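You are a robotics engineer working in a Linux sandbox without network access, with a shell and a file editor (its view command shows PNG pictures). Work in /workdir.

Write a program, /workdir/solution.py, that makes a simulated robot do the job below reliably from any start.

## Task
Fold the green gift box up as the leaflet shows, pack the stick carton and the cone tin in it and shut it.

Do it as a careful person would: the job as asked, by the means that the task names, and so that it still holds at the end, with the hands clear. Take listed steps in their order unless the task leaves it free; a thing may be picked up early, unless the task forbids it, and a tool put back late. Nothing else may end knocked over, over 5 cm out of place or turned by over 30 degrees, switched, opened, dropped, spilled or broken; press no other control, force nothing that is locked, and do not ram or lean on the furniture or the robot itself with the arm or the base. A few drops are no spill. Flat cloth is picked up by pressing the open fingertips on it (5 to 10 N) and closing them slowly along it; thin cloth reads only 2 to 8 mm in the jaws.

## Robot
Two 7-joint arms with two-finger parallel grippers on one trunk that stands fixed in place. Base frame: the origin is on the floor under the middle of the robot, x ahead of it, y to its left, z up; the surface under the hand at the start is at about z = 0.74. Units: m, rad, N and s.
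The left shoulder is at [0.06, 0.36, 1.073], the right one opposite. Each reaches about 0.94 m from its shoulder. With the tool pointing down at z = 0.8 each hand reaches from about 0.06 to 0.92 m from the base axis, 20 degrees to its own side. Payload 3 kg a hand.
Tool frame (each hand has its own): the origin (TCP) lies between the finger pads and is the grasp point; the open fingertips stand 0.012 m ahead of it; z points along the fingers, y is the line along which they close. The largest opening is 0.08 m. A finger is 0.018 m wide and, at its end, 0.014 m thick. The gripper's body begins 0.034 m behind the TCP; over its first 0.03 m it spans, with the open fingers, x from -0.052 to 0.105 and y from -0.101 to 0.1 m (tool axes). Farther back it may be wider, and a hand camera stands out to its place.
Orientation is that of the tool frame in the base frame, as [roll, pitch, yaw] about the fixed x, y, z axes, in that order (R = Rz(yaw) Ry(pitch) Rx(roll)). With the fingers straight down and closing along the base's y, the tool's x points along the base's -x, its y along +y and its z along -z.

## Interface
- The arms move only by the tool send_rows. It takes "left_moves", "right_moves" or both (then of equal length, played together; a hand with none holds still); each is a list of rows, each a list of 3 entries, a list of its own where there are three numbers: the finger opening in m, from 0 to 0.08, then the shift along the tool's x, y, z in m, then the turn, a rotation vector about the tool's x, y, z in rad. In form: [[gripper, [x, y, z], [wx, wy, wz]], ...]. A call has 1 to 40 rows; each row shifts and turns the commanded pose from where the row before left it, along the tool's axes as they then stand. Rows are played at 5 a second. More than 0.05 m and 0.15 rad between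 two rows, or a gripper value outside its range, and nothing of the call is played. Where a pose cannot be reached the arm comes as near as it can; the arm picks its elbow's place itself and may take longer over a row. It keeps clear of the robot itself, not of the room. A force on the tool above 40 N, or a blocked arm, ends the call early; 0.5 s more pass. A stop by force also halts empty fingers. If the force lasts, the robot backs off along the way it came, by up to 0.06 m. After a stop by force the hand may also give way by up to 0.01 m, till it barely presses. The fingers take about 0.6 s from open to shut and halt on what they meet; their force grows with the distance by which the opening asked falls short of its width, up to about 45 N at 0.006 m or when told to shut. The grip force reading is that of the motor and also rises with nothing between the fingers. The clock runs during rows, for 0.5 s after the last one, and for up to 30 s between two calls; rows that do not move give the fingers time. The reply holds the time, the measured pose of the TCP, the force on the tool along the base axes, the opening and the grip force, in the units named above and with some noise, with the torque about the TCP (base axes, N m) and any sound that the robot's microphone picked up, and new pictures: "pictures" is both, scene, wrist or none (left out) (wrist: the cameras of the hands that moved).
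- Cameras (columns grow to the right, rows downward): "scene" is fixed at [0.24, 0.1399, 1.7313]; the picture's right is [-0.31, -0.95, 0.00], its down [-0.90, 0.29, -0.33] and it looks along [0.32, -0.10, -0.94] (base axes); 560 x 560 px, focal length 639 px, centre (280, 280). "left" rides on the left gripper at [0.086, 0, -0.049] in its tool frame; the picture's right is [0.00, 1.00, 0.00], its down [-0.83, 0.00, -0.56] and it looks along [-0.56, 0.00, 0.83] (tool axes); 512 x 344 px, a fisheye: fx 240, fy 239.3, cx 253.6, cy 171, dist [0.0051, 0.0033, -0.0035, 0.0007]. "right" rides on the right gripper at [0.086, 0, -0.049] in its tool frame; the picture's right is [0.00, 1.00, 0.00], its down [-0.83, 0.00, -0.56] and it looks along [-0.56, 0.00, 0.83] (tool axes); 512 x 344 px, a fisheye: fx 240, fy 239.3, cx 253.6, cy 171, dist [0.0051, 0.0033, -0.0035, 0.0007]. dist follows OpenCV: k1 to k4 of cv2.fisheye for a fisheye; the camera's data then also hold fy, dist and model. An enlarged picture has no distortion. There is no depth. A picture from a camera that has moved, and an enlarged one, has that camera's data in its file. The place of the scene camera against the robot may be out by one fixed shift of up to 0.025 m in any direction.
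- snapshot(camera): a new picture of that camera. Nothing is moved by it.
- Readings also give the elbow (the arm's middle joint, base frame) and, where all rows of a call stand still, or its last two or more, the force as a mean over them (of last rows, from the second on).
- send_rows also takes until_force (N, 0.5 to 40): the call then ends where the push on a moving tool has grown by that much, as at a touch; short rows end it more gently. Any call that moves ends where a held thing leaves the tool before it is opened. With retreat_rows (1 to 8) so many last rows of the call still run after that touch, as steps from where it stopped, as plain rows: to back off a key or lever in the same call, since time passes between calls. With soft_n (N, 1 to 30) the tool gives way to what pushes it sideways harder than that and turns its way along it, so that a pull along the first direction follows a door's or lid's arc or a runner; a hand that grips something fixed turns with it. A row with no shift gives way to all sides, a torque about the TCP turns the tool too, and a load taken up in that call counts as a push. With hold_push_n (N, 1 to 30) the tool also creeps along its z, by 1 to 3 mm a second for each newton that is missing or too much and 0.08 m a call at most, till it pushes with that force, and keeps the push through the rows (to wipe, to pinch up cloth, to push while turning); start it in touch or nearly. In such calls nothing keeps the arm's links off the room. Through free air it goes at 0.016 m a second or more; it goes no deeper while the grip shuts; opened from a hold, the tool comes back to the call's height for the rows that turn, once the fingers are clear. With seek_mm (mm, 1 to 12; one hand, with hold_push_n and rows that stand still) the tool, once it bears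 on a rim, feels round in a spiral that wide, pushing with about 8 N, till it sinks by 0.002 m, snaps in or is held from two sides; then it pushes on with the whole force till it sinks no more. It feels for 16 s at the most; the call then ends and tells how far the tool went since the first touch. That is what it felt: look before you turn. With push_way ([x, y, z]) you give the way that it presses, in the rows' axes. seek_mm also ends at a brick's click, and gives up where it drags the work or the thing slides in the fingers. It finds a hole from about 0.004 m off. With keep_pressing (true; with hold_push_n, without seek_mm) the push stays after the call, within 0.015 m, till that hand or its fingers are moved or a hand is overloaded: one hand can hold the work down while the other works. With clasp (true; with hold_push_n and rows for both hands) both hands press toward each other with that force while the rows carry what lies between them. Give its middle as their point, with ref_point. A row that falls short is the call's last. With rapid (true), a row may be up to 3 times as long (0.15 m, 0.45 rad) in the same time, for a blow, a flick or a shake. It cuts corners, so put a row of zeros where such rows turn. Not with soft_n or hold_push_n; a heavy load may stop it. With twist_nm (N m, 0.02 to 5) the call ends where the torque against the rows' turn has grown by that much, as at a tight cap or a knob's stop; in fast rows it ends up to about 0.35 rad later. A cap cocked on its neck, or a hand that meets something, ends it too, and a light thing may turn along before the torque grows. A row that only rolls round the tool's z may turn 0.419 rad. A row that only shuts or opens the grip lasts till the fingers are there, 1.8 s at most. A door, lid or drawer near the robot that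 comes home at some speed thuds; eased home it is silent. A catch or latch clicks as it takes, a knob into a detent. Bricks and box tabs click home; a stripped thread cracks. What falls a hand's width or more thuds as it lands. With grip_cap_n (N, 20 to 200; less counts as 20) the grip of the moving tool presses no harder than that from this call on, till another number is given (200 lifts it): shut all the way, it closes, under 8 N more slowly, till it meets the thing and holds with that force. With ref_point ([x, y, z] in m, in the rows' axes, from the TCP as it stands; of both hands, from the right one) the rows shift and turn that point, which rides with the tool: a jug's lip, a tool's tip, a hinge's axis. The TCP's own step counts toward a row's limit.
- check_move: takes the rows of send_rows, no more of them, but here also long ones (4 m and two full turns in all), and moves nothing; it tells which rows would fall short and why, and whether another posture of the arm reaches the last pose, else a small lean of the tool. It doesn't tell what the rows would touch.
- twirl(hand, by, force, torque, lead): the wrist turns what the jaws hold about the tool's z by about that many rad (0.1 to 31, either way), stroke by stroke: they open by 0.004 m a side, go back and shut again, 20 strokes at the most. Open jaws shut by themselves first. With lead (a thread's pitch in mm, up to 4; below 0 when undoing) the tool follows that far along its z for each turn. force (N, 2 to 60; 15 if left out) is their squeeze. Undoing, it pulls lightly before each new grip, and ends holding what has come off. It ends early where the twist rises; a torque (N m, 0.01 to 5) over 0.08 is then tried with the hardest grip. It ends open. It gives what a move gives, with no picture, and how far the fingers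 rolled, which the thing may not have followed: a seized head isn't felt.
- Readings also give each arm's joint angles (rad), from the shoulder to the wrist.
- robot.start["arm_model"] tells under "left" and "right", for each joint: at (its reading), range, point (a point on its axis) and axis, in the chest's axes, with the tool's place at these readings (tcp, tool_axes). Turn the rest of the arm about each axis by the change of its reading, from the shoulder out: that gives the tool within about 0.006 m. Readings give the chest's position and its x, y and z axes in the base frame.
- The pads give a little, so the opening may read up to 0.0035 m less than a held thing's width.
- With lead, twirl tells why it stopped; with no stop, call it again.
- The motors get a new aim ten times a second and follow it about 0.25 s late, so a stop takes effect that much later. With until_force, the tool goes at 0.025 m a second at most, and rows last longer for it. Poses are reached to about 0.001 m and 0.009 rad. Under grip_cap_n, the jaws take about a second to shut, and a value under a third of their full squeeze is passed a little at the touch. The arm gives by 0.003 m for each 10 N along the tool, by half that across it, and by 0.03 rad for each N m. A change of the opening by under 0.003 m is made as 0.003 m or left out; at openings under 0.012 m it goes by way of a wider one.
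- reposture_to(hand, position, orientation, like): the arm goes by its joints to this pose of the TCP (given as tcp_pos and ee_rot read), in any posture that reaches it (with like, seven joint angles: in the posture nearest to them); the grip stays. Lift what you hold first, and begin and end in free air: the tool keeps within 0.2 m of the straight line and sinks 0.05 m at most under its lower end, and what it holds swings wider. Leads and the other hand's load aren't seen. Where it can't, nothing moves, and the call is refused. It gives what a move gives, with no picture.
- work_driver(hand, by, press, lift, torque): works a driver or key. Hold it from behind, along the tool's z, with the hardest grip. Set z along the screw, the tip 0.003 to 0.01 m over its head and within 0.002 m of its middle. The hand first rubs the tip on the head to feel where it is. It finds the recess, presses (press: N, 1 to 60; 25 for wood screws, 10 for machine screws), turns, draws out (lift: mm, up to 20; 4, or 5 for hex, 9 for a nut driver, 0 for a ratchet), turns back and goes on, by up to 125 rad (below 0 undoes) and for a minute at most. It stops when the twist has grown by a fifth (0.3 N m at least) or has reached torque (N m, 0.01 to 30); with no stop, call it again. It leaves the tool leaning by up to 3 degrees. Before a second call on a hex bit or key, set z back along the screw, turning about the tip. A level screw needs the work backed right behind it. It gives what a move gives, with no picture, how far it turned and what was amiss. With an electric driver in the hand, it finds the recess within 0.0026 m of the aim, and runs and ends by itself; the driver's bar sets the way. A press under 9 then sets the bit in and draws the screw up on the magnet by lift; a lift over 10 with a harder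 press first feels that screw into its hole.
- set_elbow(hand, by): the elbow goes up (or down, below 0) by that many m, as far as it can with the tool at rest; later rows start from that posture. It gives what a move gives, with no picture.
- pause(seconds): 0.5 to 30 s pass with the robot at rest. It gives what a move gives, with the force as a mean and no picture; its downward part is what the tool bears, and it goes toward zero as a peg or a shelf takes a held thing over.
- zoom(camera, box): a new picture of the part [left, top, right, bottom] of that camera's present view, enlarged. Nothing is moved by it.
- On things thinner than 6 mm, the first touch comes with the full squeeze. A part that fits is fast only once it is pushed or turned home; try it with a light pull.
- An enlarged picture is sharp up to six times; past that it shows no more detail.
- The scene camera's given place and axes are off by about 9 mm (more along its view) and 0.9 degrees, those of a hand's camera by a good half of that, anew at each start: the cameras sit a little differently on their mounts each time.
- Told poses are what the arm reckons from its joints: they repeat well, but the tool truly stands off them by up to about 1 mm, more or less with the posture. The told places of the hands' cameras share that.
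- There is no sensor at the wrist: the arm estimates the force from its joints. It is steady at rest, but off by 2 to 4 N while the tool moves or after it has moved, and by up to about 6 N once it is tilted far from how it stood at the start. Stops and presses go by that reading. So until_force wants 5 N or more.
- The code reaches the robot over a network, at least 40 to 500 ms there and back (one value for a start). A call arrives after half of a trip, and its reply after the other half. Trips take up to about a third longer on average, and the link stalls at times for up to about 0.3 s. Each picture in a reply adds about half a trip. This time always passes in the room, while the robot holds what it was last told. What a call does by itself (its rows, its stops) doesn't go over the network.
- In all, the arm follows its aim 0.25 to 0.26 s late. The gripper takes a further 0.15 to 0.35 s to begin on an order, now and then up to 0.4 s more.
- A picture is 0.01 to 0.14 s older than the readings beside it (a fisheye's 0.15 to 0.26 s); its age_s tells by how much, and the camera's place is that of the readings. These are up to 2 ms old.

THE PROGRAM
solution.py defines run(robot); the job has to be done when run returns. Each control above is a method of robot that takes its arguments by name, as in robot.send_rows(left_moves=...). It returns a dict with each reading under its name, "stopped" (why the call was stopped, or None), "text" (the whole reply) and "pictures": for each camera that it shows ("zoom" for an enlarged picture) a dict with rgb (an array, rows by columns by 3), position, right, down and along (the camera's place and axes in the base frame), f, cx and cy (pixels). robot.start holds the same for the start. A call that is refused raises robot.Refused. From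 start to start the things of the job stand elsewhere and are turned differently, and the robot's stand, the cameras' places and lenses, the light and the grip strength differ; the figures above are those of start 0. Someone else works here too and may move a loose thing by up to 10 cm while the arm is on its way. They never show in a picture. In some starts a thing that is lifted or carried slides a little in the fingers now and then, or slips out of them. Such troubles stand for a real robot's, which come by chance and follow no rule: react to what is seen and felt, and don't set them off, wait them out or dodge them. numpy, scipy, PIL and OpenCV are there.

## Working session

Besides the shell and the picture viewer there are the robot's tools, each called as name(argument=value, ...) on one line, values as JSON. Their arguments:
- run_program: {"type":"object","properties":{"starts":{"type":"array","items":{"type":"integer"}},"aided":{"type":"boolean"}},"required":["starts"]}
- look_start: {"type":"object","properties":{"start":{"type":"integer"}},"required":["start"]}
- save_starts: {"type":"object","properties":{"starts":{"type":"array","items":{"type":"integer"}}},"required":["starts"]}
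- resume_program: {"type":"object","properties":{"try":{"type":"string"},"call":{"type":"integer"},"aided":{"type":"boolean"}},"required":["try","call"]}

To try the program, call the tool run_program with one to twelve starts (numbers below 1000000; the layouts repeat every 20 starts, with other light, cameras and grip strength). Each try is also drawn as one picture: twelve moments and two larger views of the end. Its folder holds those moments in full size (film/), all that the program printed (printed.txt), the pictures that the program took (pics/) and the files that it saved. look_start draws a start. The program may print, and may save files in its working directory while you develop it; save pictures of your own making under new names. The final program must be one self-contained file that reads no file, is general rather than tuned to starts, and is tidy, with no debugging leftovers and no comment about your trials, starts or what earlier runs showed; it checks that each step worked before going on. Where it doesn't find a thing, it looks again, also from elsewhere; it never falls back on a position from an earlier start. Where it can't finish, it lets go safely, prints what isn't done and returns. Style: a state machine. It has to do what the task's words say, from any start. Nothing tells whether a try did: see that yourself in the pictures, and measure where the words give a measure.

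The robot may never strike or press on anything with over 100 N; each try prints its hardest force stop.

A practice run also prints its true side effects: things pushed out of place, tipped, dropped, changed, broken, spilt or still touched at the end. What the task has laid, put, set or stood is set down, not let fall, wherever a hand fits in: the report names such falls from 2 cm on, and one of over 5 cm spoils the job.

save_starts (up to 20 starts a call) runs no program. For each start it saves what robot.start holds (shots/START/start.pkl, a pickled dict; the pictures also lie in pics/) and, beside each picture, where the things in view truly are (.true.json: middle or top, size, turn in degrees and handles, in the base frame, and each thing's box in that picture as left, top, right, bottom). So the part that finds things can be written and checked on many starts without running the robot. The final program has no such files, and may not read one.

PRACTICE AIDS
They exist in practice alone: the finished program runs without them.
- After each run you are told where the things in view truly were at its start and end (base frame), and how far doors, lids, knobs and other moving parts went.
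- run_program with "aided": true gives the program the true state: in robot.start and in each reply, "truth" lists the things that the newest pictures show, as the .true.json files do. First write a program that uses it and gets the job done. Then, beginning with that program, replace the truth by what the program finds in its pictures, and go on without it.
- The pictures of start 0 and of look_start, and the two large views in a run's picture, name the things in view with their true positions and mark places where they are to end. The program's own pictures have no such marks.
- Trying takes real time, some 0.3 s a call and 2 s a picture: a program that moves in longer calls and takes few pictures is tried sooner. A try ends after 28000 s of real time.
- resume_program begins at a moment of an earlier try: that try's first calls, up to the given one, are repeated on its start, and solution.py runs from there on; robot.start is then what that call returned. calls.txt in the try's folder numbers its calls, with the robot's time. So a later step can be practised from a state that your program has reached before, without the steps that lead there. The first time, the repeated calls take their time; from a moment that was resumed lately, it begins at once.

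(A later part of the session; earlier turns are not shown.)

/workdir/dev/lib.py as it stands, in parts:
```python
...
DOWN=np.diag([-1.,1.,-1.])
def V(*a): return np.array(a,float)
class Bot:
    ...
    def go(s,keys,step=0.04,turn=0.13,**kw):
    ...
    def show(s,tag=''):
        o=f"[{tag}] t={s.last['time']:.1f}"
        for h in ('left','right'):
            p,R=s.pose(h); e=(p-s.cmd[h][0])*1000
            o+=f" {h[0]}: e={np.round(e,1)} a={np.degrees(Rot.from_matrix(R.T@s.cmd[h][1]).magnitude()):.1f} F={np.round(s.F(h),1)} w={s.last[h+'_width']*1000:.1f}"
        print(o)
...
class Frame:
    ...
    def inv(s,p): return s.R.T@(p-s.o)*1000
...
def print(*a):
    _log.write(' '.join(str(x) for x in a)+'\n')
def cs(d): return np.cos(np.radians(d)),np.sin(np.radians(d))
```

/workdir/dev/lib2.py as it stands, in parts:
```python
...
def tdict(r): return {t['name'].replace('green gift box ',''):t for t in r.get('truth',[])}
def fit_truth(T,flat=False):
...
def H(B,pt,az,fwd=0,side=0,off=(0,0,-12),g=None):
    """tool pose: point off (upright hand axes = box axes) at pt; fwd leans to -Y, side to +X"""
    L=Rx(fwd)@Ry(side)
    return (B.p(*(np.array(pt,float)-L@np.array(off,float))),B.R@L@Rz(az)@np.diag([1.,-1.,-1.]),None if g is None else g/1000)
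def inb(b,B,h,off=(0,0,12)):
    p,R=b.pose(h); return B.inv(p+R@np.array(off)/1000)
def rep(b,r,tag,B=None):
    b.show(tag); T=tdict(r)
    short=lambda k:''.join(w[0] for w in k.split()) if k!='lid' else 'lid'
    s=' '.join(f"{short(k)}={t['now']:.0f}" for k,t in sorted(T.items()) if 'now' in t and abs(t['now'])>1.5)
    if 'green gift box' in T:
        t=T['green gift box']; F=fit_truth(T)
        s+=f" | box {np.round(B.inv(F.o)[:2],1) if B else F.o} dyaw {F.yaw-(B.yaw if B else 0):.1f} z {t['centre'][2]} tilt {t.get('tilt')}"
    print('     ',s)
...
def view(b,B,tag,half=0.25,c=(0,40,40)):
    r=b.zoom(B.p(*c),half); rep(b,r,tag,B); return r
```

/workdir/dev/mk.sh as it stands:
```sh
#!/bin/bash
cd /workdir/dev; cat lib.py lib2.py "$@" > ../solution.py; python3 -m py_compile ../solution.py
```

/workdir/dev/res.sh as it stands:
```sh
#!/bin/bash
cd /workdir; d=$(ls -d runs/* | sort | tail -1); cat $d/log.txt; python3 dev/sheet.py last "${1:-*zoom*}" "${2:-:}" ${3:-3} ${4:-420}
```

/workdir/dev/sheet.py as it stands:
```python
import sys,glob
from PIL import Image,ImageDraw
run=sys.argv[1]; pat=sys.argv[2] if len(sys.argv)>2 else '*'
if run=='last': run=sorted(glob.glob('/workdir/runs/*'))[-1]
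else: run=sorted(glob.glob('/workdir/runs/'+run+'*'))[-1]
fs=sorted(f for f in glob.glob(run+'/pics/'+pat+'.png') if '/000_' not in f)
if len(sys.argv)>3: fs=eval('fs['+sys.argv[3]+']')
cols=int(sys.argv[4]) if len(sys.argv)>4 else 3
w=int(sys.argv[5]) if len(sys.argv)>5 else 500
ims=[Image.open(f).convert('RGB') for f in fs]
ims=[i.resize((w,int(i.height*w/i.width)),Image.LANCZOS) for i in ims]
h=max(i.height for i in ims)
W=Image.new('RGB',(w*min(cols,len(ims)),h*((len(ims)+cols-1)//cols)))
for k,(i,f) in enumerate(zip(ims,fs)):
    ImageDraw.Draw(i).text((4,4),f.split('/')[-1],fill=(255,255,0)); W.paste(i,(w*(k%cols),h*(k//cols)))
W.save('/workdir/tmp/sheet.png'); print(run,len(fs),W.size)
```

View /workdir/tmp/sheet.png

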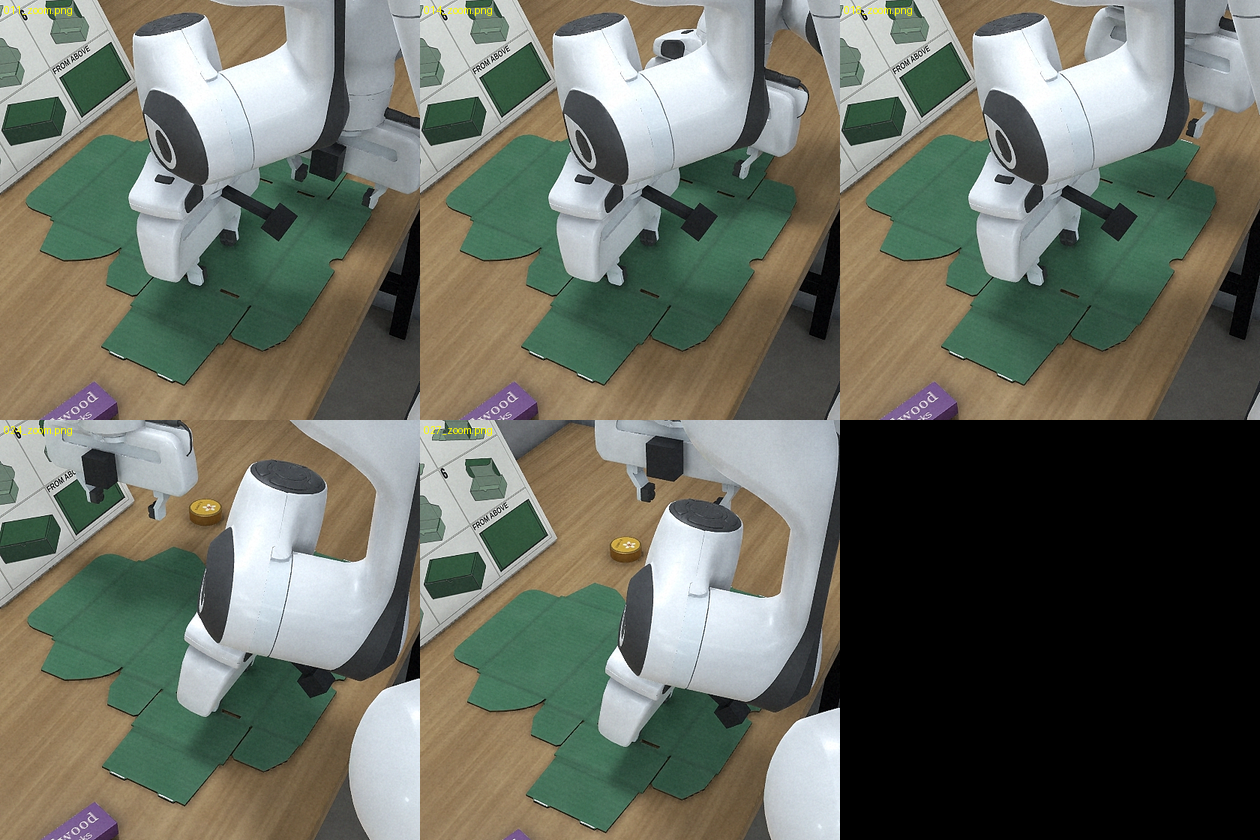

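```bash
cd /workdir; cat dev/e3.py; for r in 005 006 007 008; do echo == $r; ls runs/${r}*; cat runs/${r}*/log.txt runs/${r}*/printed.txt 2>/dev/null | cut -c1-220 | head -24; done
```

```text
def run(robot):
    b=Bot(robot); B=boxframe(b)
    RL=B.tool(90,90,15)
    X0=-30
    pl=lambda z: tip(B.p(X0,40,z),RL,(9,0,12))
    b.go([{'left':(pl(150),B.tool(180),0.08),'right':(B.p(120,-140,120),B.tool(-90),0.0)},{'left':(pl(100),RL,0.08)},{'left':(pl(6),)}]); b.show('above')
    r=b.go({'left':(None,),'n':10},hold_push_n=20,keep_pressing=True); b.show('pin')
    RR=B.tool(-90); off=(-9,0,12); g=0.0
    X1=20
    pr=lambda y,z,R=RR: tip(B.p(X1,y,z),R,off)
    b.go([{'right':(pr(-125,40),RR,g)},{'right':(pr(-122,5),RR,g)},{'right':(pr(-120,0.3),),'n':3}]); b.show('low')
    b.go({'right':(pr(-114,0.3),),'n':4}); b.show(f'touch')
    r0=57
    r=b.go([{'right':(pr(-56.5-r0*cs(a)[0],0.3+r0*cs(a)[1]),)} for a in np.linspace(0,45,12)]+[{'right':(None,),'n':2}],pictures='wrist'); b.show(f'arc'); b.angles(r)
    R2=B.tool(-90,-90,20)
    b.go({'right':(pr(-135,45),)}); b.angles(b.snap('right'))
    X1=70
    b.go([{'right':(pr(-135,20,R2),R2)},{'right':(pr(-135,8,R2),R2)}]); b.angles(b.snap('right'))
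    b.go([{'right':(pr(-114,8,R2),R2)},{'right':(pr(-102,25,R2),R2),'n':4}]); b.angles(b.snap('right'))
    for A in (60,90,110,130,150):
        r0=48
        r=b.go([{'right':(pr(-56.5-r0*cs(a)[0]-1.5*cs(a)[1],1.5-1.5*cs(a)[0]+r0*cs(a)[1],R2),)} for a in np.linspace(A-30,A,6)]+[{'right':(None,),'n':3}],pictures='wrist'); b.show(f'arc{A}')
        b.angles(r)
        a=max(A-70,25)
        r=b.go([{'right':(pr(-56.5-r0*cs(a)[0]-1.5*cs(a)[1],1.5-1.5*cs(a)[0]+r0*cs(a)[1],R2),)} for a in np.linspace(A,a,6)]+[{'right':(None,),'n':3}],pictures='wrist'); b.show(f'back')
        b.angles(r)
    b.go({'right':(pr(-140,45,R2),)}); b.show('off')
    b.angles(b.snap('right'))
    robot.pause(seconds=20)
    b.angles(b.snap('right'))
== 005
calls.txt
film
film.png
log.txt
pics
printed.txt
solution.py
[above] t=3.9 l: e=[ 0.2  0.9 -0.9] a=0.1 F=[ 1.8 -1.   1.4] w=0.0 r: e=[0.3 0.2 0.2] a=0.2 F=[-0.5  1.1 -0.6] w=0.0
[pin] t=6.1 l: e=[ 0.6 -0.2 -1.9] a=0.2 F=[-3.3  3.2 16.5] w=0.0 r: e=[0.  0.2 0.3] a=0.2 F=[-0.5  1.2 -0.6] w=0.0
chest axes: [[1.0, 0.0, 0.0004], [0.0, 1.0, -0.0001], [-0.0004, 0.0001, 1.0]]
[low] t=6.8 l: e=[ 0.6 -0.2 -1.9] a=0.2 F=[-4.5  3.9 19. ] w=0.0 r: e=[ 0.2 -0.4  0.3] a=0.2 F=[ 2.4 -0.1  0.1] w=0.0
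[touch -119] t=7.8 l: e=[ 0.6 -0.3 -1.9] a=0.2 F=[-3.8  3.5 18.4] w=0.0 r: e=[0.4 0.3 0. ] a=0.2 F=[ 0.8  0.4 -0.3] w=0.0
[touch -118] t=8.7 l: e=[ 0.6 -0.3 -1.9] a=0.2 F=[-4.   3.5 18.5] w=0.0 r: e=[0.6 0.3 0.1] a=0.2 F=[-1.   0.2 -1.6] w=0.0
[touch -117] t=9.7 l: e=[ 0.7 -0.3 -1.9] a=0.2 F=[-3.8  3.6 18.5] w=0.0 r: e=[-0.5  0.4  0.1] a=0.2 F=[-1.   0.2 -1.6] w=0.0
[touch -116] t=10.6 l: e=[ 0.7 -0.4 -1.9] a=0.2 F=[-3.4  3.5 18.3] w=0.0 r: e=[-0.5  0.1  0.2] a=0.2 F=[-1.2  0.3 -2.1] w=0.0
   ang: {} [([0.449, -0.044, 0.742], -95.0, 0)]
[arc8] t=12.8 l: e=[ 1.  -0.5 -1.9] a=0.2 F=[-2.7  3.1 18.1] w=0.0 r: e=[-0.1  0.3  0.3] a=0.2 F=[ 0.8 -1.5 -3.6] w=0.0
   ang: {} [([0.449, -0.045, 0.742], -95.0, 0)]
[arc20] t=15.0 l: e=[ 1.  -0.5 -1.9] a=0.2 F=[-2.7  3.1 18. ] w=0.0 r: e=[0.1 0.  0.4] a=0.2 F=[-0.1 -0.4 -2.1] w=0.0
   ang: {} [([0.449, -0.045, 0.742], -95.0, 0)]
[arc50] t=17.2 l: e=[ 1.  -0.6 -1.9] a=0.3 F=[-2.6  3.  18. ] w=0.0 r: e=[-0.1 -0.   0.4] a=0.2 F=[ 1.3 -0.5 -2.5] w=0.0
   ang: {} [([0.449, -0.045, 0.742], -95.0, 0)]
[arc90] t=19.4 l: e=[ 1.  -0.6 -1.9] a=0.3 F=[-2.5  2.9 17.9] w=0.0 r: e=[-0.3  0.2  0.3] a=0.2 F=[-0.2  0.5 -0.3] w=0.0
   ang: {} [([0.449, -0.045, 0.742], -95.0, 0)]
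[off] t=20.6 l: e=[ 1.1 -0.6 -1.9] a=0.3 F=[-1.5  2.9 17.2] w=0.0 r: e=[-0.2  0.2  0.8] a=0.3 F=[ 1.1 -0.9 -2. ] w=0.0
   ang: {} [([0.449, -0.045, 0.742], -95.0, 0)]
   ang: {} [([0.449, -0.045, 0.742], -95.0, 0)]
== 006
calls.txt
film
film.png
log.txt
pics
printed.txt
solution.py
[above] t=3.8 l: e=[-0.5 -0.3 -0.1] a=0.1 F=[ 1.5 -0.6  1.1] w=0.0 r: e=[0.1 0.3 0.3] a=0.3 F=[ 0.3 -0.1 -1.5] w=0.0
[pin] t=5.9 l: e=[ 0.2 -0.4 -2. ] a=0.2 F=[-7.3  5.7 24.6] w=0.0 r: e=[-0.1  0.4  0.5] a=0.3 F=[-0.1  0.6 -1.5] w=0.0
--- side 0 3
[low] t=7.7 l: e=[ 0.5 -0.7 -2. ] a=0.2 F=[-6.5  5.2 24.4] w=0.0 r: e=[-0.6  0.1  0.4] a=0.3 F=[ 0.7  1.7 -0.7] w=0.0
STOP stopped in row 4 (right hand): the force on the tool passed its limit at 40 N (the reading
[push] t=9.0 l: e=[ 0.2 -0.9 -1.7] a=0.2 F=[-0.7 -0.5  2.3] w=0.0 r: e=[0. 0. 0.] a=0.0 F=[ 0.   0.5 -1. ] w=10.0
[arc] t=11.6 l: e=[ 1.2 -0.6 -1.4] a=0.3 F=[ 1.9 -1.   4. ] w=0.0 r: e=[-0.4 -0.5 -0.5] a=0.2 F=[-1.8 -1.4 -3.6] w=0.0
   ang: {'back wall': 4.8, 'front wall': 1.2} [([0.454, -0.046, 0.747], -94.0, 5)]
--- side -10 3
[low] t=14.1 l: e=[ 0.8 -0.7 -1.7] a=0.2 F=[ 0.8 -1.6  4.5] w=0.0 r: e=[-0.  -0.2  0.2] a=0.2 F=[ 0.1 -0.1  0.5] w=0.0
STOP stopped in row 4 (right hand): the force on the tool passed its limit at 40 N (the reading
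[push] t=15.6 l: e=[ 0.7 -0.5 -1.6] a=0.2 F=[ 1.5 -1.2  1.8] w=0.0 r: e=[0. 0. 0.] a=0.0 F=[ 0.  -0.2  0.2] w=0.0
[arc] t=18.1 l: e=[ 1.  -0.6 -1.6] a=0.3 F=[ 1.4 -1.6  1.5] w=0.0 r: e=[-0.5 -0.2 -0.2] a=0.0 F=[ 0.9 -0.3 -2. ] w=0.0
   ang: {} [([0.456, -0.046, 0.741], -93.0, 0)]
--- side 5 3
[low] t=20.8 l: e=[ 1.1 -0.5 -1.6] a=0.2 F=[ 1.8 -1.3  2.5] w=0.0 r: e=[-0.   0.3  0.2] a=0.2 F=[-1.2  0.2  2. ] w=0.0
[push] t=22.2 l: e=[ 1.1 -0.5 -1.5] a=0.3 F=[ 2.  -1.6  1.8] w=0.0 r: e=[-1.  -1.   0.2] a=0.4 F=[-1.  -0.5 -0.1] w=0.0
[arc] t=24.7 l: e=[ 1.1 -0.5 -1.6] a=0.2 F=[ 1.9 -1.6  2. ] w=0.0 r: e=[ 0.4 -0.2 -0.2] a=0.3 F=[ 0.5 -0.2 -2.6] w=0.0
   ang: {} [([0.459, -0.048, 0.742], -92.0, 0)]
--- pad 3 3
[low] t=29.5 l: e=[ 1.1 -0.4 -1.6] a=0.3 F=[ 1.9 -0.1  2.4] w=0.0 r: e=[-0.9 -0.4  0.1] a=0.1 F=[1.1 1.4 0.6] w=79.7
[push] t=30.9 l: e=[ 1.  -0.5 -1.5] a=0.3 F=[ 1.9 -0.6  2.1] w=0.0 r: e=[-0.5 -0.6  0.1] a=0.3 F=[-1.  -0.2 -0.5] w=79.9
[arc] t=33.5 l: e=[ 1.1 -0.5 -1.6] a=0.3 F=[ 2.1 -0.2  2.6] w=0.0 r: e=[-0.7  0.1 -0.6] a=0.3 F=[ 0.6 -1.  -2.8] w=79.7
   ang: {} [([0.463, -0.048, 0.742], -92.0, 0)]
== 007
calls.txt
film
film.png
log.txt
pics
printed.txt
solution.py
[above] t=4.1 l: e=[-0.2 -0.5  0.1] a=0.1 F=[-0.7 -0.3  3.3] w=0.0 r: e=[-0.1  0.1 -0.3] a=0.4 F=[ 0.2 -0.7  0. ] w=0.0
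[pin] t=6.3 l: e=[ 0.6 -1.3 -2. ] a=0.3 F=[-2.8  2.7 14.6] w=0.0 r: e=[-0.2  0.1 -0.2] a=0.4 F=[ 0.3 -0.6 -0.1] w=0.0
[low] t=8.0 l: e=[ 0.7 -1.4 -2.1] a=0.2 F=[-4.1  4.1 15.5] w=0.0 r: e=[-0.2 -0.1 -0.2] a=0.4 F=[ 0.1 -1.  -0.8] w=0.0
[touch -117] t=9.0 l: e=[ 0.7 -1.4 -2. ] a=0.3 F=[-2.8  2.8 14.8] w=0.0 r: e=[-0.1  0.4 -0.1] a=0.4 F=[-0.5 -0.3 -1.6] w=0.0
[touch -116] t=9.9 l: e=[ 0.7 -1.4 -2. ] a=0.3 F=[-2.6  2.4 14.7] w=0.0 r: e=[-0.4 -0.1 -0.1] a=0.3 F=[-2.8 -0.4 -2.2] w=0.0
[touch -115] t=10.9 l: e=[ 0.9 -1.6 -2. ] a=0.3 F=[-2.2  2.1 14.4] w=0.0 r: e=[-1.  -0.4 -0.1] a=0.3 F=[-3.6 -0.7 -2.2] w=0.0
[touch -114] t=11.8 l: e=[ 1.1 -1.5 -2.2] a=0.3 F=[-1.6  2.  14.1] w=0.0 r: e=[-1.  -0.4 -0.2] a=0.3 F=[-4.8 -1.5 -1.3] w=0.0
[arc8] t=14.0 l: e=[ 1.5 -1.7 -2.2] a=0.3 F=[-1.5  3.7 14.1] w=0.0 r: e=[ 0.5  0.1 -0.7] a=0.4 F=[-0.6  1.  -1.7] w=0.0
   ang: {'front wall': 1.0} [([0.45, -0.045, 0.741], -94.0, 0)]
[arc20] t=16.2 l: e=[ 1.5 -1.7 -2.2] a=0.3 F=[-1.3  3.5 14. ] w=0.0 r: e=[-0.1 -0.  -0.4] a=0.4 F=[ 0.4 -0.2 -1.7] w=0.0
   ang: {'front wall': 1.0} [([0.45, -0.045, 0.741], -94.0, 0)]
[arc45] t=18.4 l: e=[ 1.5 -1.7 -2.2] a=0.3 F=[-1.3  3.6 14. ] w=0.0 r: e=[ 0.6  0.3 -0.5] a=0.4 F=[ 0.6  0.9 -1.8] w=0.0
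   ang: {'front wall': 1.0} [([0.45, -0.045, 0.741], -94.0, 0)]
[arc90] t=20.6 l: e=[ 1.5 -1.8 -2.2] a=0.3 F=[-1.4  3.5 14. ] w=0.0 r: e=[ 0.2  0.3 -0.5] a=0.4 F=[-0.8 -0.7 -2.4] w=0.0
   ang: {'front wall': 1.0} [([0.45, -0.045, 0.741], -94.0, 0)]
[off] t=21.7 l: e=[ 1.5 -1.8 -2.2] a=0.3 F=[-1.   3.7 13.8] w=0.0 r: e=[0.8 0.1 0.3] a=0.2 F=[ 1.7  0.1 -2.5] w=0.0
   ang: {'front wall': 1.0} [([0.45, -0.045, 0.741], -94.0, 0)]
   ang: {'front wall': 1.0} [([0.45, -0.045, 0.741], -94.0, 0)]
== 008
calls.txt
film
film.png
log.txt
pics
printed.txt
solution.py
[above] t=4.0 l: e=[-0.2 -0.1  0.2] a=0.1 F=[ 0.1 -0.4  2.1] w=0.0 r: e=[-0.2  0.3  0.3] a=0.2 F=[ 0.8 -0.4  0.1] w=0.0
[pin] t=6.5 l: e=[-0.3 -2.2 -4.3] a=0.6 F=[ 1.4  6.9 17.7] w=0.0 r: e=[-0.2  0.4  0.3] a=0.2 F=[ 1.  -0.4  0.2] w=0.0
[low] t=8.5 l: e=[-0.5 -2.6 -4.3] a=0.6 F=[ 0.2  5.7 17.4] w=0.0 r: e=[0.3 0.4 0. ] a=0.1 F=[ 0.7 -0.2  0.6] w=0.0
[touch -117] t=9.5 l: e=[-0.5 -2.6 -4.3] a=0.6 F=[-0.2  5.6 18. ] w=0.0 r: e=[-0.3 -0.1 -0.2] a=0.1 F=[-1.5  0.5 -1.8] w=0.0
[touch -116] t=10.4 l: e=[-0.5 -2.6 -4.3] a=0.6 F=[-0.1  5.6 17.9] w=0.0 r: e=[-1.2 -0.  -0.2] a=0.2 F=[-3.5  0.7 -1.4] w=0.0
[touch -115] t=11.4 l: e=[-0.4 -2.7 -4.3] a=0.6 F=[ 0.   5.5 17.8] w=0.0 r: e=[-2.1  0.2 -0.2] a=0.1 F=[-5.1 -0.7 -1. ] w=0.0
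[touch -114] t=12.3 l: e=[-0.5 -2.7 -4.4] a=0.6 F=[ 0.3  5.2 17.5] w=0.0 r: e=[-3.   0.3 -0.2] a=0.2 F=[-6.5  0.7 -0.6] w=0.0
[arc8] t=14.5 l: e=[-0.  -3.1 -4.4] a=0.6 F=[ 1.6  3.6 17.1] w=0.0 r: e=[-3.   0.2 -1.3] a=0.3 F=[-8.4  0.1 -3.6] w=0.0
   ang: {'front wall': 3.9, 'back wall': 0.8} [([0.449, -0.046, 0.742], -95.0, 1)]
[arc20] t=16.7 l: e=[ 0.8 -3.5 -3.5] a=0.7 F=[ 3.6  2.3 17.5] w=0.0 r: e=[-4.4 -0.3 -1.3] a=0.4 F=[-9.6  0.6 -2.5] w=0.0
   ang: {'front wall': 7.4, 'back wall': 3.3} [([0.45, -0.047, 0.745], -95.0, 3)]
[arc45] t=18.8 l: e=[ 3.2 -3.8 -4.2] a=1.1 F=[10.6 -0.3 14.6] w=0.0 r: e=[-3.1 -0.1 -0.7] a=0.3 F=[-7.6  0.8 -0.3] w=0.0
   ang: {'front wall': 36.2, 'right outer wall': 0.8, 'left outer wall': 0.7} [([0.452, -0.047, 0.742], -95.0, 0)]
[arc90] t=19.8 l: e=[ 1.3 -3.7 -4.4] a=0.9 F=[ 6.3  1.7 16.4] w=0.0 r: e=[-39.8   3.7  -5.1] a=0.2 F=[-0.2  0.6 -1.2] w=0.0
   ang: {'front wall': 12.2} [([0.451, -0.047, 0.741], -95.0, 0)]
[off] t=21.0 l: e=[ 0.8 -3.7 -4.4] a=0.9 F=[ 5.5  1.6 16.3] w=0.0 r: e=[-40.4   3.3  -4.6] a=0.3 F=[ 2.1 -0.3 -1.7] w=0.0
   ang: {'front wall': 12.2} [([0.45, -0.047, 0.741], -95.0, 0)]
   ang: {'front wall': 12.2} [([0.45, -0.047, 0.741], -95.0, 0)]
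```

```bash
cd /workdir; for r in 009 010 011; do echo == $r; sed -n '/^def run/,$p' runs/${r}*/solution.py | head -22; cat runs/${r}*/log.txt 2>/dev/null | cut -c1-200 | head -12; done
```

```text
== 009
def run(robot):
    b=Bot(robot); B=boxframe(b)
    RL=B.tool(90,90,15)
    X0=-30
    pl=lambda z: tip(B.p(X0,40,z),RL,(9,0,12))
    b.go([{'left':(pl(150),B.tool(180),0.08),'right':(B.p(120,-140,120),B.tool(-90),0.0)},{'left':(pl(100),RL,0.08)},{'left':(pl(6),)}]); b.show('above')
    r=b.go({'left':(None,),'n':10},hold_push_n=20,keep_pressing=True); b.show('pin')
    RR=B.tool(-90); off=(-9,0,12); g=0.0
    X1=20
    pr=lambda y,z,R=RR: tip(B.p(X1,y,z),R,off)
    b.go([{'right':(pr(-125,40),RR,g)},{'right':(pr(-122,5),RR,g)},{'right':(pr(-120,0.3),),'n':3}]); b.show('low')
    b.go({'right':(pr(-114,0.3),),'n':4}); b.show(f'touch')
    r0=57
    r=b.go([{'right':(pr(-56.5-r0*cs(a)[0],0.3+r0*cs(a)[1]),)} for a in np.linspace(0,45,12)]+[{'right':(None,),'n':2}],pictures='wrist'); b.show(f'arc'); b.angles(r)
    R2=B.tool(-90,-90,20)
    b.go({'right':(pr(-135,45),)}); b.angles(b.snap('right'))
    X1=70
    b.go([{'right':(pr(-135,20,R2),R2)},{'right':(pr(-135,8,R2),R2)}]); b.angles(b.snap('right'))
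    b.go([{'right':(pr(-114,8,R2),R2)},{'right':(pr(-102,25,R2),R2),'n':4}]); b.angles(b.snap('right'))
    for A in (60,90,110,130,150):
        r0=48
        r=b.go([{'right':(pr(-56.5-r0*cs(a)[0]-1.5*cs(a)[1],1.5-1.5*cs(a)[0]+r0*cs(a)[1],R2),)} for a in np.linspace(A-30,A,6)]+[{'right':(None,),'n':3}],pictures='wrist'); b.show(f'arc{A}')
[above] t=6.4 l: e=[-0.2 -0.7  0.2] a=0.2 F=[0.4 1.3 2.1] w=80.1 r: e=[-0.2 -0.2  0.2] a=0.2 F=[ 2.8 -0.7 -1.8] w=0.0
[pin] t=8.9 l: e=[-0.4 -0.2 -3.1] a=0.5 F=[ 1.6  4.3 19.1] w=80.1 r: e=[0.1 0.1 0.1] a=0.2 F=[ 1.5 -0.5 -1.5] w=0.0
[low] t=11.1 l: e=[-0.4 -0.2 -3.2] a=0.5 F=[ 0.9  5.3 21.5] w=80.1 r: e=[-0.5  0.4 -0.2] a=0.0 F=[ 1.1 -1.  -1. ] w=0.0
[touch] t=12.4 l: e=[-0.3 -0.2 -3.2] a=0.5 F=[ 1.1  4.8 21.2] w=80.1 r: e=[-2.7  0.4 -0.2] a=0.3 F=[-7.5  0.7  1. ] w=0.0
NOTE right hand out of reach, approached as far as the arm can: row 12 (row 12: the arm would meet the other arm; short by 0.004 m and 0.0 rad)
[arc] t=15.4 l: e=[ 1.1 -0.8 -3. ] a=0.8 F=[ 3.9  2.9 19.6] w=80.1 r: e=[0. 0. 0.] a=0.0 F=[ 0.4 -0.6 -2.1] w=0.0
   ang: {} [([0.451, -0.045, 0.741], -94.0, 0)]
   ang: {} [([0.451, -0.045, 0.741], -94.0, 0)]
   ang: {} [([0.45, -0.045, 0.741], -94.0, 0)]
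   ang: {} [([0.45, -0.045, 0.741], -94.0, 0)]
[arc60] t=22.3 l: e=[ 0.9 -0.8 -3. ] a=0.7 F=[ 3.6  2.6 19.3] w=80.1 r: e=[-0.5 -0.3 -0.3] a=0.3 F=[-0.3 -0.2 -3.9] w=0.0
   ang: {} [([0.45, -0.045, 0.741], -94.0, 0)]
== 010
def run(robot):
    b=Bot(robot); B=boxframe(b)
    X0=50; YB=-25.0
    def P(phi,w,z,yb=YB):
        R=B.tool(0,90,phi)
        return (tip(B.p(X0,yb,z),R,(0,-w/2-14,12)),R,w/1000)
    b.go([{'left':(V(0.45,0.4,0.95),DOWN,0.0),'right':P(-1.5,80,100)},{'right':P(-1.5,80,8)}]); b.show('above')
    b.go({'right':P(-1.5,80,-4),'n':4}); b.show('press')
    q=P(-1.5,80,-4)
    r=b.go({'right':(q[0],q[1],0.075),'n':5},pictures='wrist'); b.show('squeeze'); print(r['right_finger_force'])
    for phis in ([0,1,2,3,4,5],[7,9,11,13,15],[18,21,24,27,30]):
        keys=[]
        for phi in phis:
            w=75 if phi<14 else 72 if phi<23 else 68
            keys.append({'right':P(phi,w,-3,YB-2)})
        r=b.go(keys+[{'right':(None,),'n':2}],pictures='wrist'); b.show(f'roll {phi}'); print(r['right_finger_force']); b.angles(r)
    r=b.go({'right':(None,None,0.08),'n':3}); 
    r=b.go({'right':P(30,80,80,YB-2)},pictures='wrist'); b.angles(r)
    r=b.go({'right':P(0,80,120,YB-2)},pictures='wrist'); b.angles(r)
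[above] t=3.6 l: e=[-0.6  0.4  0.4] a=0.2 F=[ 0.1 -0.8  0.2] w=0.0 r: e=[-0.1 -0.2 -1. ] a=0.1 F=[ 0.5  0.4 -0.8] w=80.1
[press] t=4.9 l: e=[-1.   0.4  0.5] a=0.1 F=[ 0.6 -0.8  0.5] w=0.0 r: e=[-0.  -0.2  6.7] a=0.1 F=[-3.3 -4.9 19.8] w=80.1
[squeeze] t=6.7 l: e=[-1.   0.4  0.5] a=0.1 F=[ 0.3 -0.8  0.6] w=0.0 r: e=[0.1 0.2 6.7] a=0.2 F=[-1.8 -4.4 19.6] w=75.7
2.9
[roll 5] t=8.9 l: e=[-1.   0.4  0.4] a=0.1 F=[ 0.3 -0.9  1.1] w=0.0 r: e=[-0.1  0.7  3.8] a=1.2 F=[-3.2 -4.2  9.6] w=75.3
1.3
   ang: {'front wall': 6.6} [([0.449, -0.043, 0.741], -95.0, 0)]
[roll 15] t=10.8 l: e=[-0.9  0.4  0.4] a=0.1 F=[ 0.3 -0.6  1.1] w=0.0 r: e=[0.2 0.8 3.7] a=1.0 F=[-2.2 -0.4  7.7] w=70.7
0.0
   ang: {} [([0.449, -0.043, 0.741], -95.0, 0)]
[roll 30] t=12.8 l: e=[-0.9  0.4  0.4] a=0.1 F=[ 0.4 -0.3  1. ] w=0.0 r: e=[0.3 0.5 3.5] a=1.0 F=[-4.5 -3.3  9.4] w=66.5
0.1
== 011
def run(robot):
    b=Bot(robot); B=boxframe(b)
    X0=50; YB=-25.0
    def P(phi,w,z,yb=YB,sq=0):
        R=B.tool(0,90,phi)
        return (tip(B.p(X0,yb,z),R,(0,-w/2-14,12)),R,(w-sq)/1000)
    b.go([{'left':(V(0.45,0.4,0.95),DOWN,0.0),'right':P(-1.5,80,100)},{'right':P(-1.5,80,8)}]); b.show('above')
    b.go({'right':P(-1.5,80,-4),'n':4}); b.show('press')
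    q=P(-1.5,80,-4)
    r=b.go({'right':(q[0],q[1],0.073),'n':5},pictures='wrist'); b.show('squeeze'); print(r['right_finger_force'])
    for phis in ([0,1,2,3,4,5],[7,9,11,13,15],[18,21,24,27,30]):
        keys=[]
        for phi in phis:
            w=np.interp(phi,[0,19,29,36],[76,72,68,65]); wc=73 if phi<4 else 69 if phi<14 else 66 if phi<23 else 63
            keys.append({'right':P(phi,w,-5,YB-2,w-wc)})
        r=b.go(keys+[{'right':(None,),'n':2}],pictures='wrist'); b.show(f'roll {phi}'); print(r['right_finger_force']); b.angles(r)
    r=b.go({'right':P(30,68,6,YB-2,5)[:2],'n':3},pictures='wrist'); b.show('unload'); b.angles(r)
    r=b.go({'right':(None,None,0.08),'n':3}); 
    r=b.go({'right':P(30,80,80,YB-2)},pictures='wrist'); b.angles(r)
    r=b.go({'right':P(0,80,120,YB-2)},pictures='wrist'); b.angles(r)
[above] t=3.6 l: e=[-0.6  0.1  0.3] a=0.1 F=[ 0.1 -0.7  1. ] w=0.0 r: e=[-0.5 -0.  -0.3] a=0.3 F=[ 0.6  0.4 -0.9] w=80.1
[press] t=4.9 l: e=[-0.8  0.   0.2] a=0.1 F=[ 0.4 -0.6  0.7] w=0.0 r: e=[0.7 0.1 6.7] a=0.2 F=[-3.8 -4.8 20.1] w=79.7
[squeeze] t=6.8 l: e=[-0.7  0.   0.2] a=0.1 F=[ 0.2 -0.6  0.9] w=0.0 r: e=[0.7 0.2 6.7] a=0.3 F=[-2.1 -5.1 20.9] w=72.9
0.4
NOTE stopped in row 4 (right hand): the force on the tool passed its limit at 40 N (the readings are from after the stop); the commanded pose is now the measured one
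[roll 5] t=8.1 l: e=[-0.3 -0.1  0.1] a=0.2 F=[ 0.1 -1.   1.2] w=0.0 r: e=[0. 0. 0.] a=0.0 F=[-0.1 -0.6 -1.1] w=72.9
0.6
   ang: {'front wall': 1.1} [([0.452, -0.044, 0.742], -95.0, 0)]
[roll 15] t=10.2 l: e=[-0.6  0.   0.1] a=0.2 F=[ 0.1 -0.9  0.9] w=0.0 r: e=[2.  0.9 4.7] a=1.0 F=[-1.4  0.1  9.1] w=64.8
0.0
   ang: {'front wall': 1.3} [([0.451, -0.043, 0.741], -95.0, 0)]
[roll 30] t=12.2 l: e=[-0.7  0.   0.2] a=0.1 F=[ 0.4 -0.7  0.4] w=0.0 r: e=[0.5 1.1 4.6] a=0.7 F=[-4.7 -1.1 15.9] w=63.9
```

```bash
cd /workdir/dev; cat > e8.py <<'E'
def pin(b,B,h,pt,az,fwd=0,side=0,g=60,depth=8):
    x,y=pt; z=3+9*abs(np.sin(np.radians(fwd)))
    b.go([{h:H(B,(x,y,60),az,fwd,side,g=g)},{h:H(B,(x,y,14),az,fwd,side,g=g)},{h:H(B,(x,y,z),az,fwd,side),'n':3},{h:H(B,(x,y,z-depth),az,fwd,side),'n':3}]); b.show('pin')
def run(robot):
    b=Bot(robot); B=fit_truth(b.T,True)
    pin(b,B,'left',(-65,20),-90,fwd=-5,depth=10)
    X=85
    def trial(name,az,fwd,off,g,push,zl=-0.7):
        print('---',name)
        P=lambda y,z: H(B,(X,y,z),az,fwd,0,off,g)
        b.go([{'right':P(-122,25)},{'right':P(-119.5,5),'n':2},{'right':P(-119.5,zl),'n':3},{'right':P(-116.7+push,zl),'n':7},{'right':(None,),'n':1}]); b.show('push')
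        print('   at',inb(b,B,'right'))
        r0=60.2-push
        r=b.go([{'right':P(-56.5-r0*cs(a)[0],zl+r0*cs(a)[1])} for a in [0.7,1.5,2.5,4,6,8,10,12]]+[{'right':(None,),'n':1}],pictures='wrist'); rep(b,r,'lift',B)
        b.go({'right':P(-124,14),'n':2})
    b.go({'right':H(B,(150,-100,100),0)})
    trial('pad2',0,2,(0,-40,-12),80,3.5,-0.3)
    trial('pad2 hard',0,2,(0,-40,-12),80,6,-0.3)
    b.go({'right':H(B,(120,-140,40),0,g=0),'n':4})
    trial('back',0,0,(0,14,-12),0,4)
    trial('side',-45,0,(0,15,-12),0,4)
    b.go({'right':H(B,(150,-100,140),0)})
    b.go({'left':H(B,(-65,20,1.5),-90,-5),'n':3}); b.show('light')
    y=20
    for v in (2,3,5,7):
        y-=24
        r=b.go([{'left':H(B,(-65,y,1.5),-90,-5),'step':v/1000}]); b.show(f'drag{v}')
        if r['stopped']: b.go({'left':H(B,(-65,y,1.5),-90,-5),'n':3})
    view(b,B,'end')
E
./mk.sh e8.py
```

```text
(no output)
```

run_program(starts=[3], aided=true)

```text
start 3: the program ran to its end; ended at 56 s after 22 calls; force stops 0; side effects: gift mailer is still touched; gift mailer left side is still touched; picture: runs/015_start3/film.png
truly, at the start (base frame, m): green gift box middle [0.414, 0.024, 0.741], turned -93.0 degrees; stick carton middle [0.451, 0.382, 0.749], turned -108.0 degrees; green gift box inside top [0.418, 0.023, 0.743], turned -93.0 degrees; cone tin middle [0.603, -0.231, 0.749], turned 101.0 degrees; green gift box right lid wing middle [0.581, -0.104, 0.741], turned to 0.0 degrees (shut 90.0, open 0.0); green gift box right back ear middle [0.493, -0.11, 0.741], turned to 0.0 degrees (shut 90.0, open 0.0); green gift box right outer wall middle [0.407, -0.115, 0.741], turned to 0.0 degrees (shut 90.0, open 0.0); green gift box right wall top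 middle [0.405, -0.149, 0.741], turned to 0.0 degrees (shut 90.0, open 0.0); green gift box lid middle [0.586, 0.015, 0.741], turned to -0.0 degrees (shut 90.0, open 0.0); green gift box back wall middle [0.501, 0.019, 0.741], turned to -0.0 degrees (shut 90.0, open 0.0); green gift box right inner wall middle [0.404, -0.182, 0.741], turned to 0.0 degrees (shut 90.0, open 0.0); green gift box tuck flap middle [0.668, 0.011, 0.741], turned to -0.0 degrees (shut 90.0, open 0.0); green gift box left lid wing middle [0.593, 0.134, 0.741], turned to 0.0 degrees (shut 90.0, open 0.0); green gift box left back ear middle [0.506, 0.149, 0.741], turned to 0.0 degrees (shut 90.0, open 0.0); leaflet middle [0.818, -0.014, 0.873], turned -94.0 degrees; green gift box left inner wall middle [0.424, 0.23, 0.741], turned to 0.0 degrees (shut 90.0, open 0.0)
truly, at the end (base frame, m): green gift box middle [0.373, 0.021, 0.741], turned -89.0 degrees; stick carton middle [0.451, 0.382, 0.749], turned -108.0 degrees; green gift box inside top [0.377, 0.021, 0.743], turned -89.0 degrees; cone tin middle [0.603, -0.231, 0.749], turned 101.0 degrees; green gift box left outer wall middle [0.37, 0.16, 0.741], turned to 0.0 degrees (shut 90.0, open 0.0); green gift box left front ear middle [0.285, 0.149, 0.742], turned to 0.0 degrees (shut 90.0, open 0.0); green gift box front wall middle [0.286, 0.019, 0.742], turned to 0.3 degrees (shut 90.0, open 0.0); green gift box left wall top middle [0.37, 0.194, 0.742], turned to 0.0 degrees (shut 90.0, open 0.0); green gift box left back ear middle [0.456, 0.152, 0.742], turned to 0.0 degrees (shut 90.0, open 0.0); green gift box left inner wall middle [0.369, 0.227, 0.742], turned to -0.0 degrees (shut 90.0, open 0.0); green gift box back wall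 middle [0.46, 0.023, 0.741], turned to -0.0 degrees (shut 90.0, open 0.0); green gift box right front ear middle [0.289, -0.11, 0.742], turned to -0.0 degrees (shut 90.0, open 0.0); green gift box right outer wall middle [0.375, -0.118, 0.742], turned to 0.0 degrees (shut 90.0, open 0.0); green gift box right wall top middle [0.376, -0.152, 0.742], turned to 0.0 degrees (shut 90.0, open 0.0); green gift box right inner wall middle [0.376, -0.185, 0.742], turned to 0.0 degrees (shut 90.0, open 0.0); green gift box left lid wing middle [0.544, 0.144, 0.742], turned to 0.0 degrees (shut 90.0, open 0.0)
truly, parts that move: green gift box right lid wing turns from 90 (shut) to 0 (open) degrees: 0 at the start, 0 to 0 on the way, 0 at the end; green gift box right back ear turns from 90 (shut) to 0 (open) degrees: 0 at the start, 0 to 0 on the way, 0 at the end; green gift box right outer wall turns from 90 (shut) to 0 (open) degrees: 0 at the start, 0 to 0 on the way, 0 at the end; green gift box right wall top turns from 90 (shut) to 0 (open) degrees: 0 at the start, 0 to 0 on the way, 0 at the end; green gift box lid turns from 90 (shut) to 0 (open) degrees: -0 at the start, -0 to -0 on the way, 0 at the end; green gift box back wall turns from 90 (shut) to 0 (open) degrees: -0 at the start, -0 to -0 on the way, -0 at the end; green gift box right inner wall turns from 90 (shut) to 0 (open) degrees: 0 at the start, 0 to 0 on the way, 0 at the end; green gift box tuck flap turns from 90 (shut) to 0 (open) degrees: -0 at the start, -0 to -0 on the way, -0 at the end
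```

```bash
cd /workdir; dev/res.sh '*' '-5:' 3 460
```

```text
[pin] t=4.1 l: e=[-0.7  0.   9.8] a=0.5 F=[-7.5  5.6 27.1] w=60.1 r: e=[-0.5  0.   0.3] a=0.1 F=[ 0.2  1.4 -1. ] w=80.0
--- pad2
[push] t=11.7 l: e=[ 0.4 -0.4  9.8] a=0.8 F=[-6.3  2.5 26.3] w=60.1 r: e=[-2.1 -0.1  1. ] a=0.3 F=[-7.  -0.3  4.8] w=80.0
   at [ 85.1775 -75.3943   2.106 ]
[lift] t=14.4 l: e=[ 0.7 -0.6  9.8] a=0.8 F=[-6.1  2.  26.4] w=60.1 r: e=[-0.7 -0.1  0.7] a=0.1 F=[-0.3  1.2 -0.2] w=80.0
       | box [1.  2.3] dyaw 0.5 z 0.741 tilt 0
--- pad2 hard
[push] t=19.5 l: e=[ 1.1 -0.6  9.6] a=0.9 F=[-4.8  1.8 25.6] w=60.1 r: e=[-3.1  0.3  0.9] a=0.2 F=[-7.1  0.1  4.3] w=80.0
   at [ 84.9028 -73.9063   2.006 ]
[lift] t=22.1 l: e=[ 1.6 -0.8  9.6] a=1.1 F=[-3.3  1.2 25.3] w=60.1 r: e=[-0.   0.4  0.4] a=0.1 F=[-0.2 -0.4 -0.8] w=80.0
       | box [1.6 3.5] dyaw 1.0 z 0.741 tilt 0
--- back
[push] t=28.9 l: e=[ 1.6 -0.9  9.7] a=1.0 F=[-2.9  1.2 25.2] w=60.1 r: e=[-1.5 -0.3  1.2] a=0.1 F=[-3.7 -0.6  4.3] w=0.0
   at [  85.329  -128.2136    0.5   ]
[lift] t=31.6 l: e=[ 1.6 -0.9  9.7] a=1.0 F=[-2.8  1.3 25.7] w=60.1 r: e=[-0.2  0.6  0.7] a=0.2 F=[ 0.1  1.1 -0.9] w=0.0
       | box [1.6 3.5] dyaw 1.0 z 0.741 tilt 0
--- side
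[push] t=37.9 l: e=[ 1.7 -0.9  9.7] a=1.0 F=[-2.6  1.2 25.6] w=60.1 r: e=[-0.5  0.2  1.1] a=0.2 F=[-0.2  0.8 -0.9] w=0.0
   at [  84.8007 -128.236     0.4001]
[lift] t=40.5 l: e=[ 1.8 -0.9  9.7] a=1.0 F=[-2.2  1.2 25.2] w=60.1 r: e=[ 0.  -0.1  0.7] a=0.2 F=[-0.7 -0.3 -0.2] w=0.0
       | box [1.6 3.7] dyaw 1.0 z 0.741 tilt 0
[light] t=45.7 l: e=[0.7 0.  2.2] a=0.4 F=[ 0.6 -0.9  4.8] w=60.1 r: e=[-0.1  0.2  0.6] a=0.1 F=[ 0.6  0.1 -0.5] w=0.0
[drag2] t=49.0 l: e=[ 1.2 -0.1  2.3] a=0.4 F=[5.8 0.2 5.6] w=60.1 r: e=[-0.1  0.3  0.6] a=0.1 F=[ 0.3 -0.1 -0.4] w=0.0
[drag3] t=51.4 l: e=[1.  0.3 2.4] a=0.5 F=[ 1.6 -1.   9.9] w=60.1 r: e=[-0.2  0.3  0.6] a=0.1 F=[ 0.2 -0.2 -0.5] w=0.0
[drag5] t=53.3 l: e=[ 0.9 -0.1  2.3] a=0.5 F=[ 4.6 -2.2  3.3] w=60.1 r: e=[-0.1  0.3  0.6] a=0.1 F=[-0.2 -0.2 -0.4] w=0.0
[drag7] t=54.9 l: e=[-0.2  0.6  2.4] a=0.5 F=[ 3.9 -0.7  6.9] w=60.1 r: e=[-0.2  0.3  0.6] a=0.1 F=[-0.5  0.  -0.4] w=0.0
[end] t=54.9 l: e=[-0.2  0.6  2.4] a=0.5 F=[ 3.9 -0.7  6.9] w=60.1 r: e=[-0.2  0.3  0.6] a=0.1 F=[-0.5  0.  -0.4] w=0.0
       | box [  5. -41.] dyaw 3.9 z 0.741 tilt 0
/workdir/runs/015_start3 5 (1380, 920)
```

View /workdir/tmp/sheet.png

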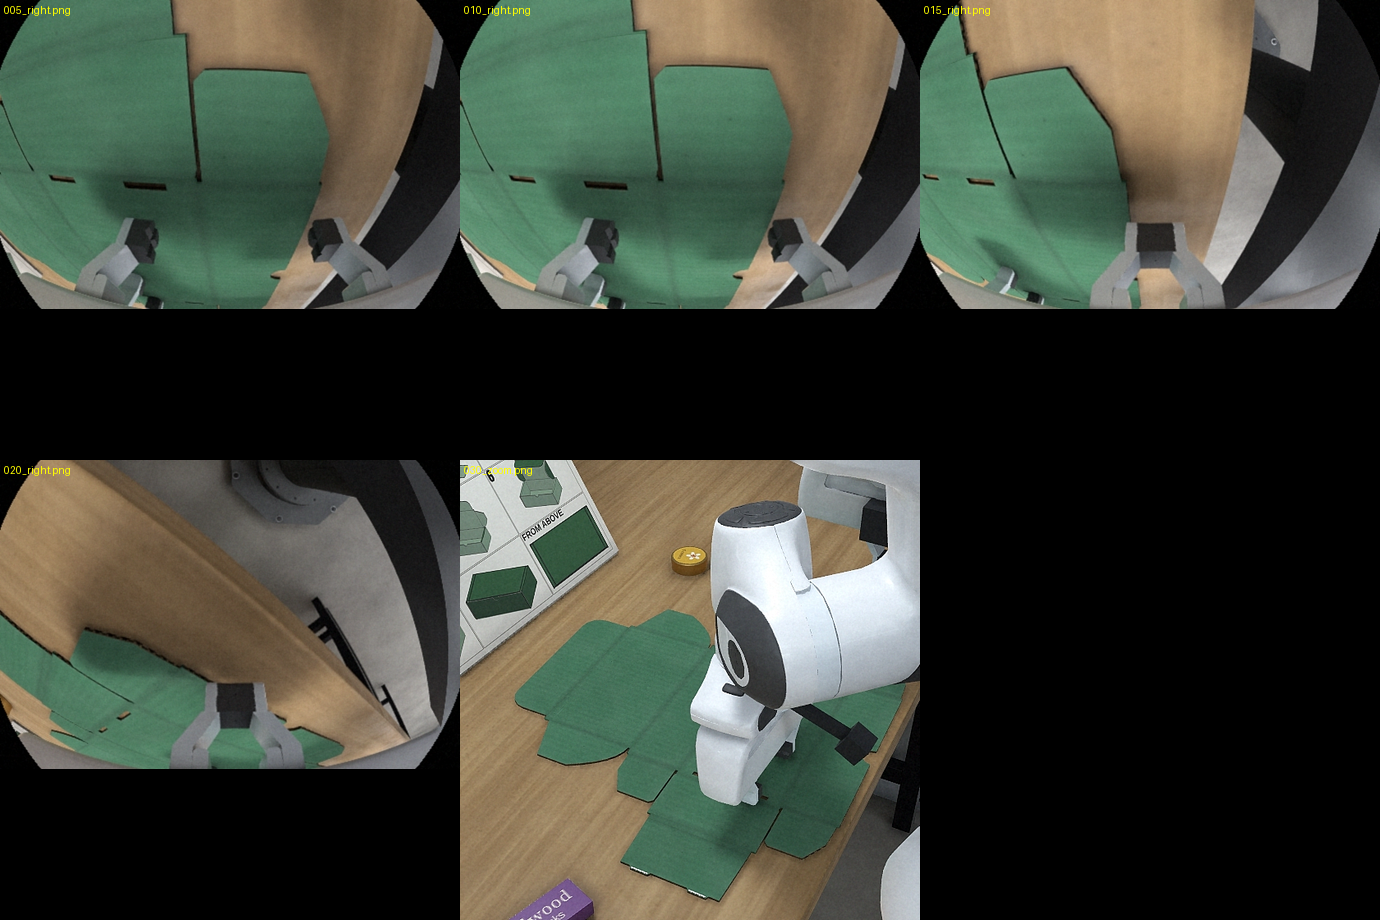

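```bash
cd /workdir/dev; cat > e9.py <<'E'
def run(robot):
    b=Bot(robot); B=fit_truth(b.T,True); B0=B
    b.go({'right':(V(0.42,-0.33,0.98),DOWN,0.08),'left':H(B,(0,20,60),-90,g=80)})
    b.go([{'left':H(B,(0,20,8),-90)},{'left':H(B,(0,20,3),-90),'n':2}])
    y=20; last=0
    for z,v,d in [(1.5,2,-20),(1.5,4,-20),(1.5,7,21),(-1,1,-10),(-1,2,-20),(-1,4,20),(-4,2,-20),(-4,4,-20),(2.3,3,-21)]:
        b.go({'left':H(B,(0,y,z),-90),'n':2})
        y+=d
        r=b.go([{'left':H(B,(0,y,z),-90),'step':v/1000}],pictures='wrist'); b.show(f'z{z} v{v} d{d}')
        F=fit_truth(tdict(r),True); q=B.inv(F.o); print('    moved',round(q[1]-last,1),'x',round(q[0],1),'yaw',round(F.yaw-B.yaw,1)); last=q[1]
E
./mk.sh e9.py
```

```text
(no output)
```

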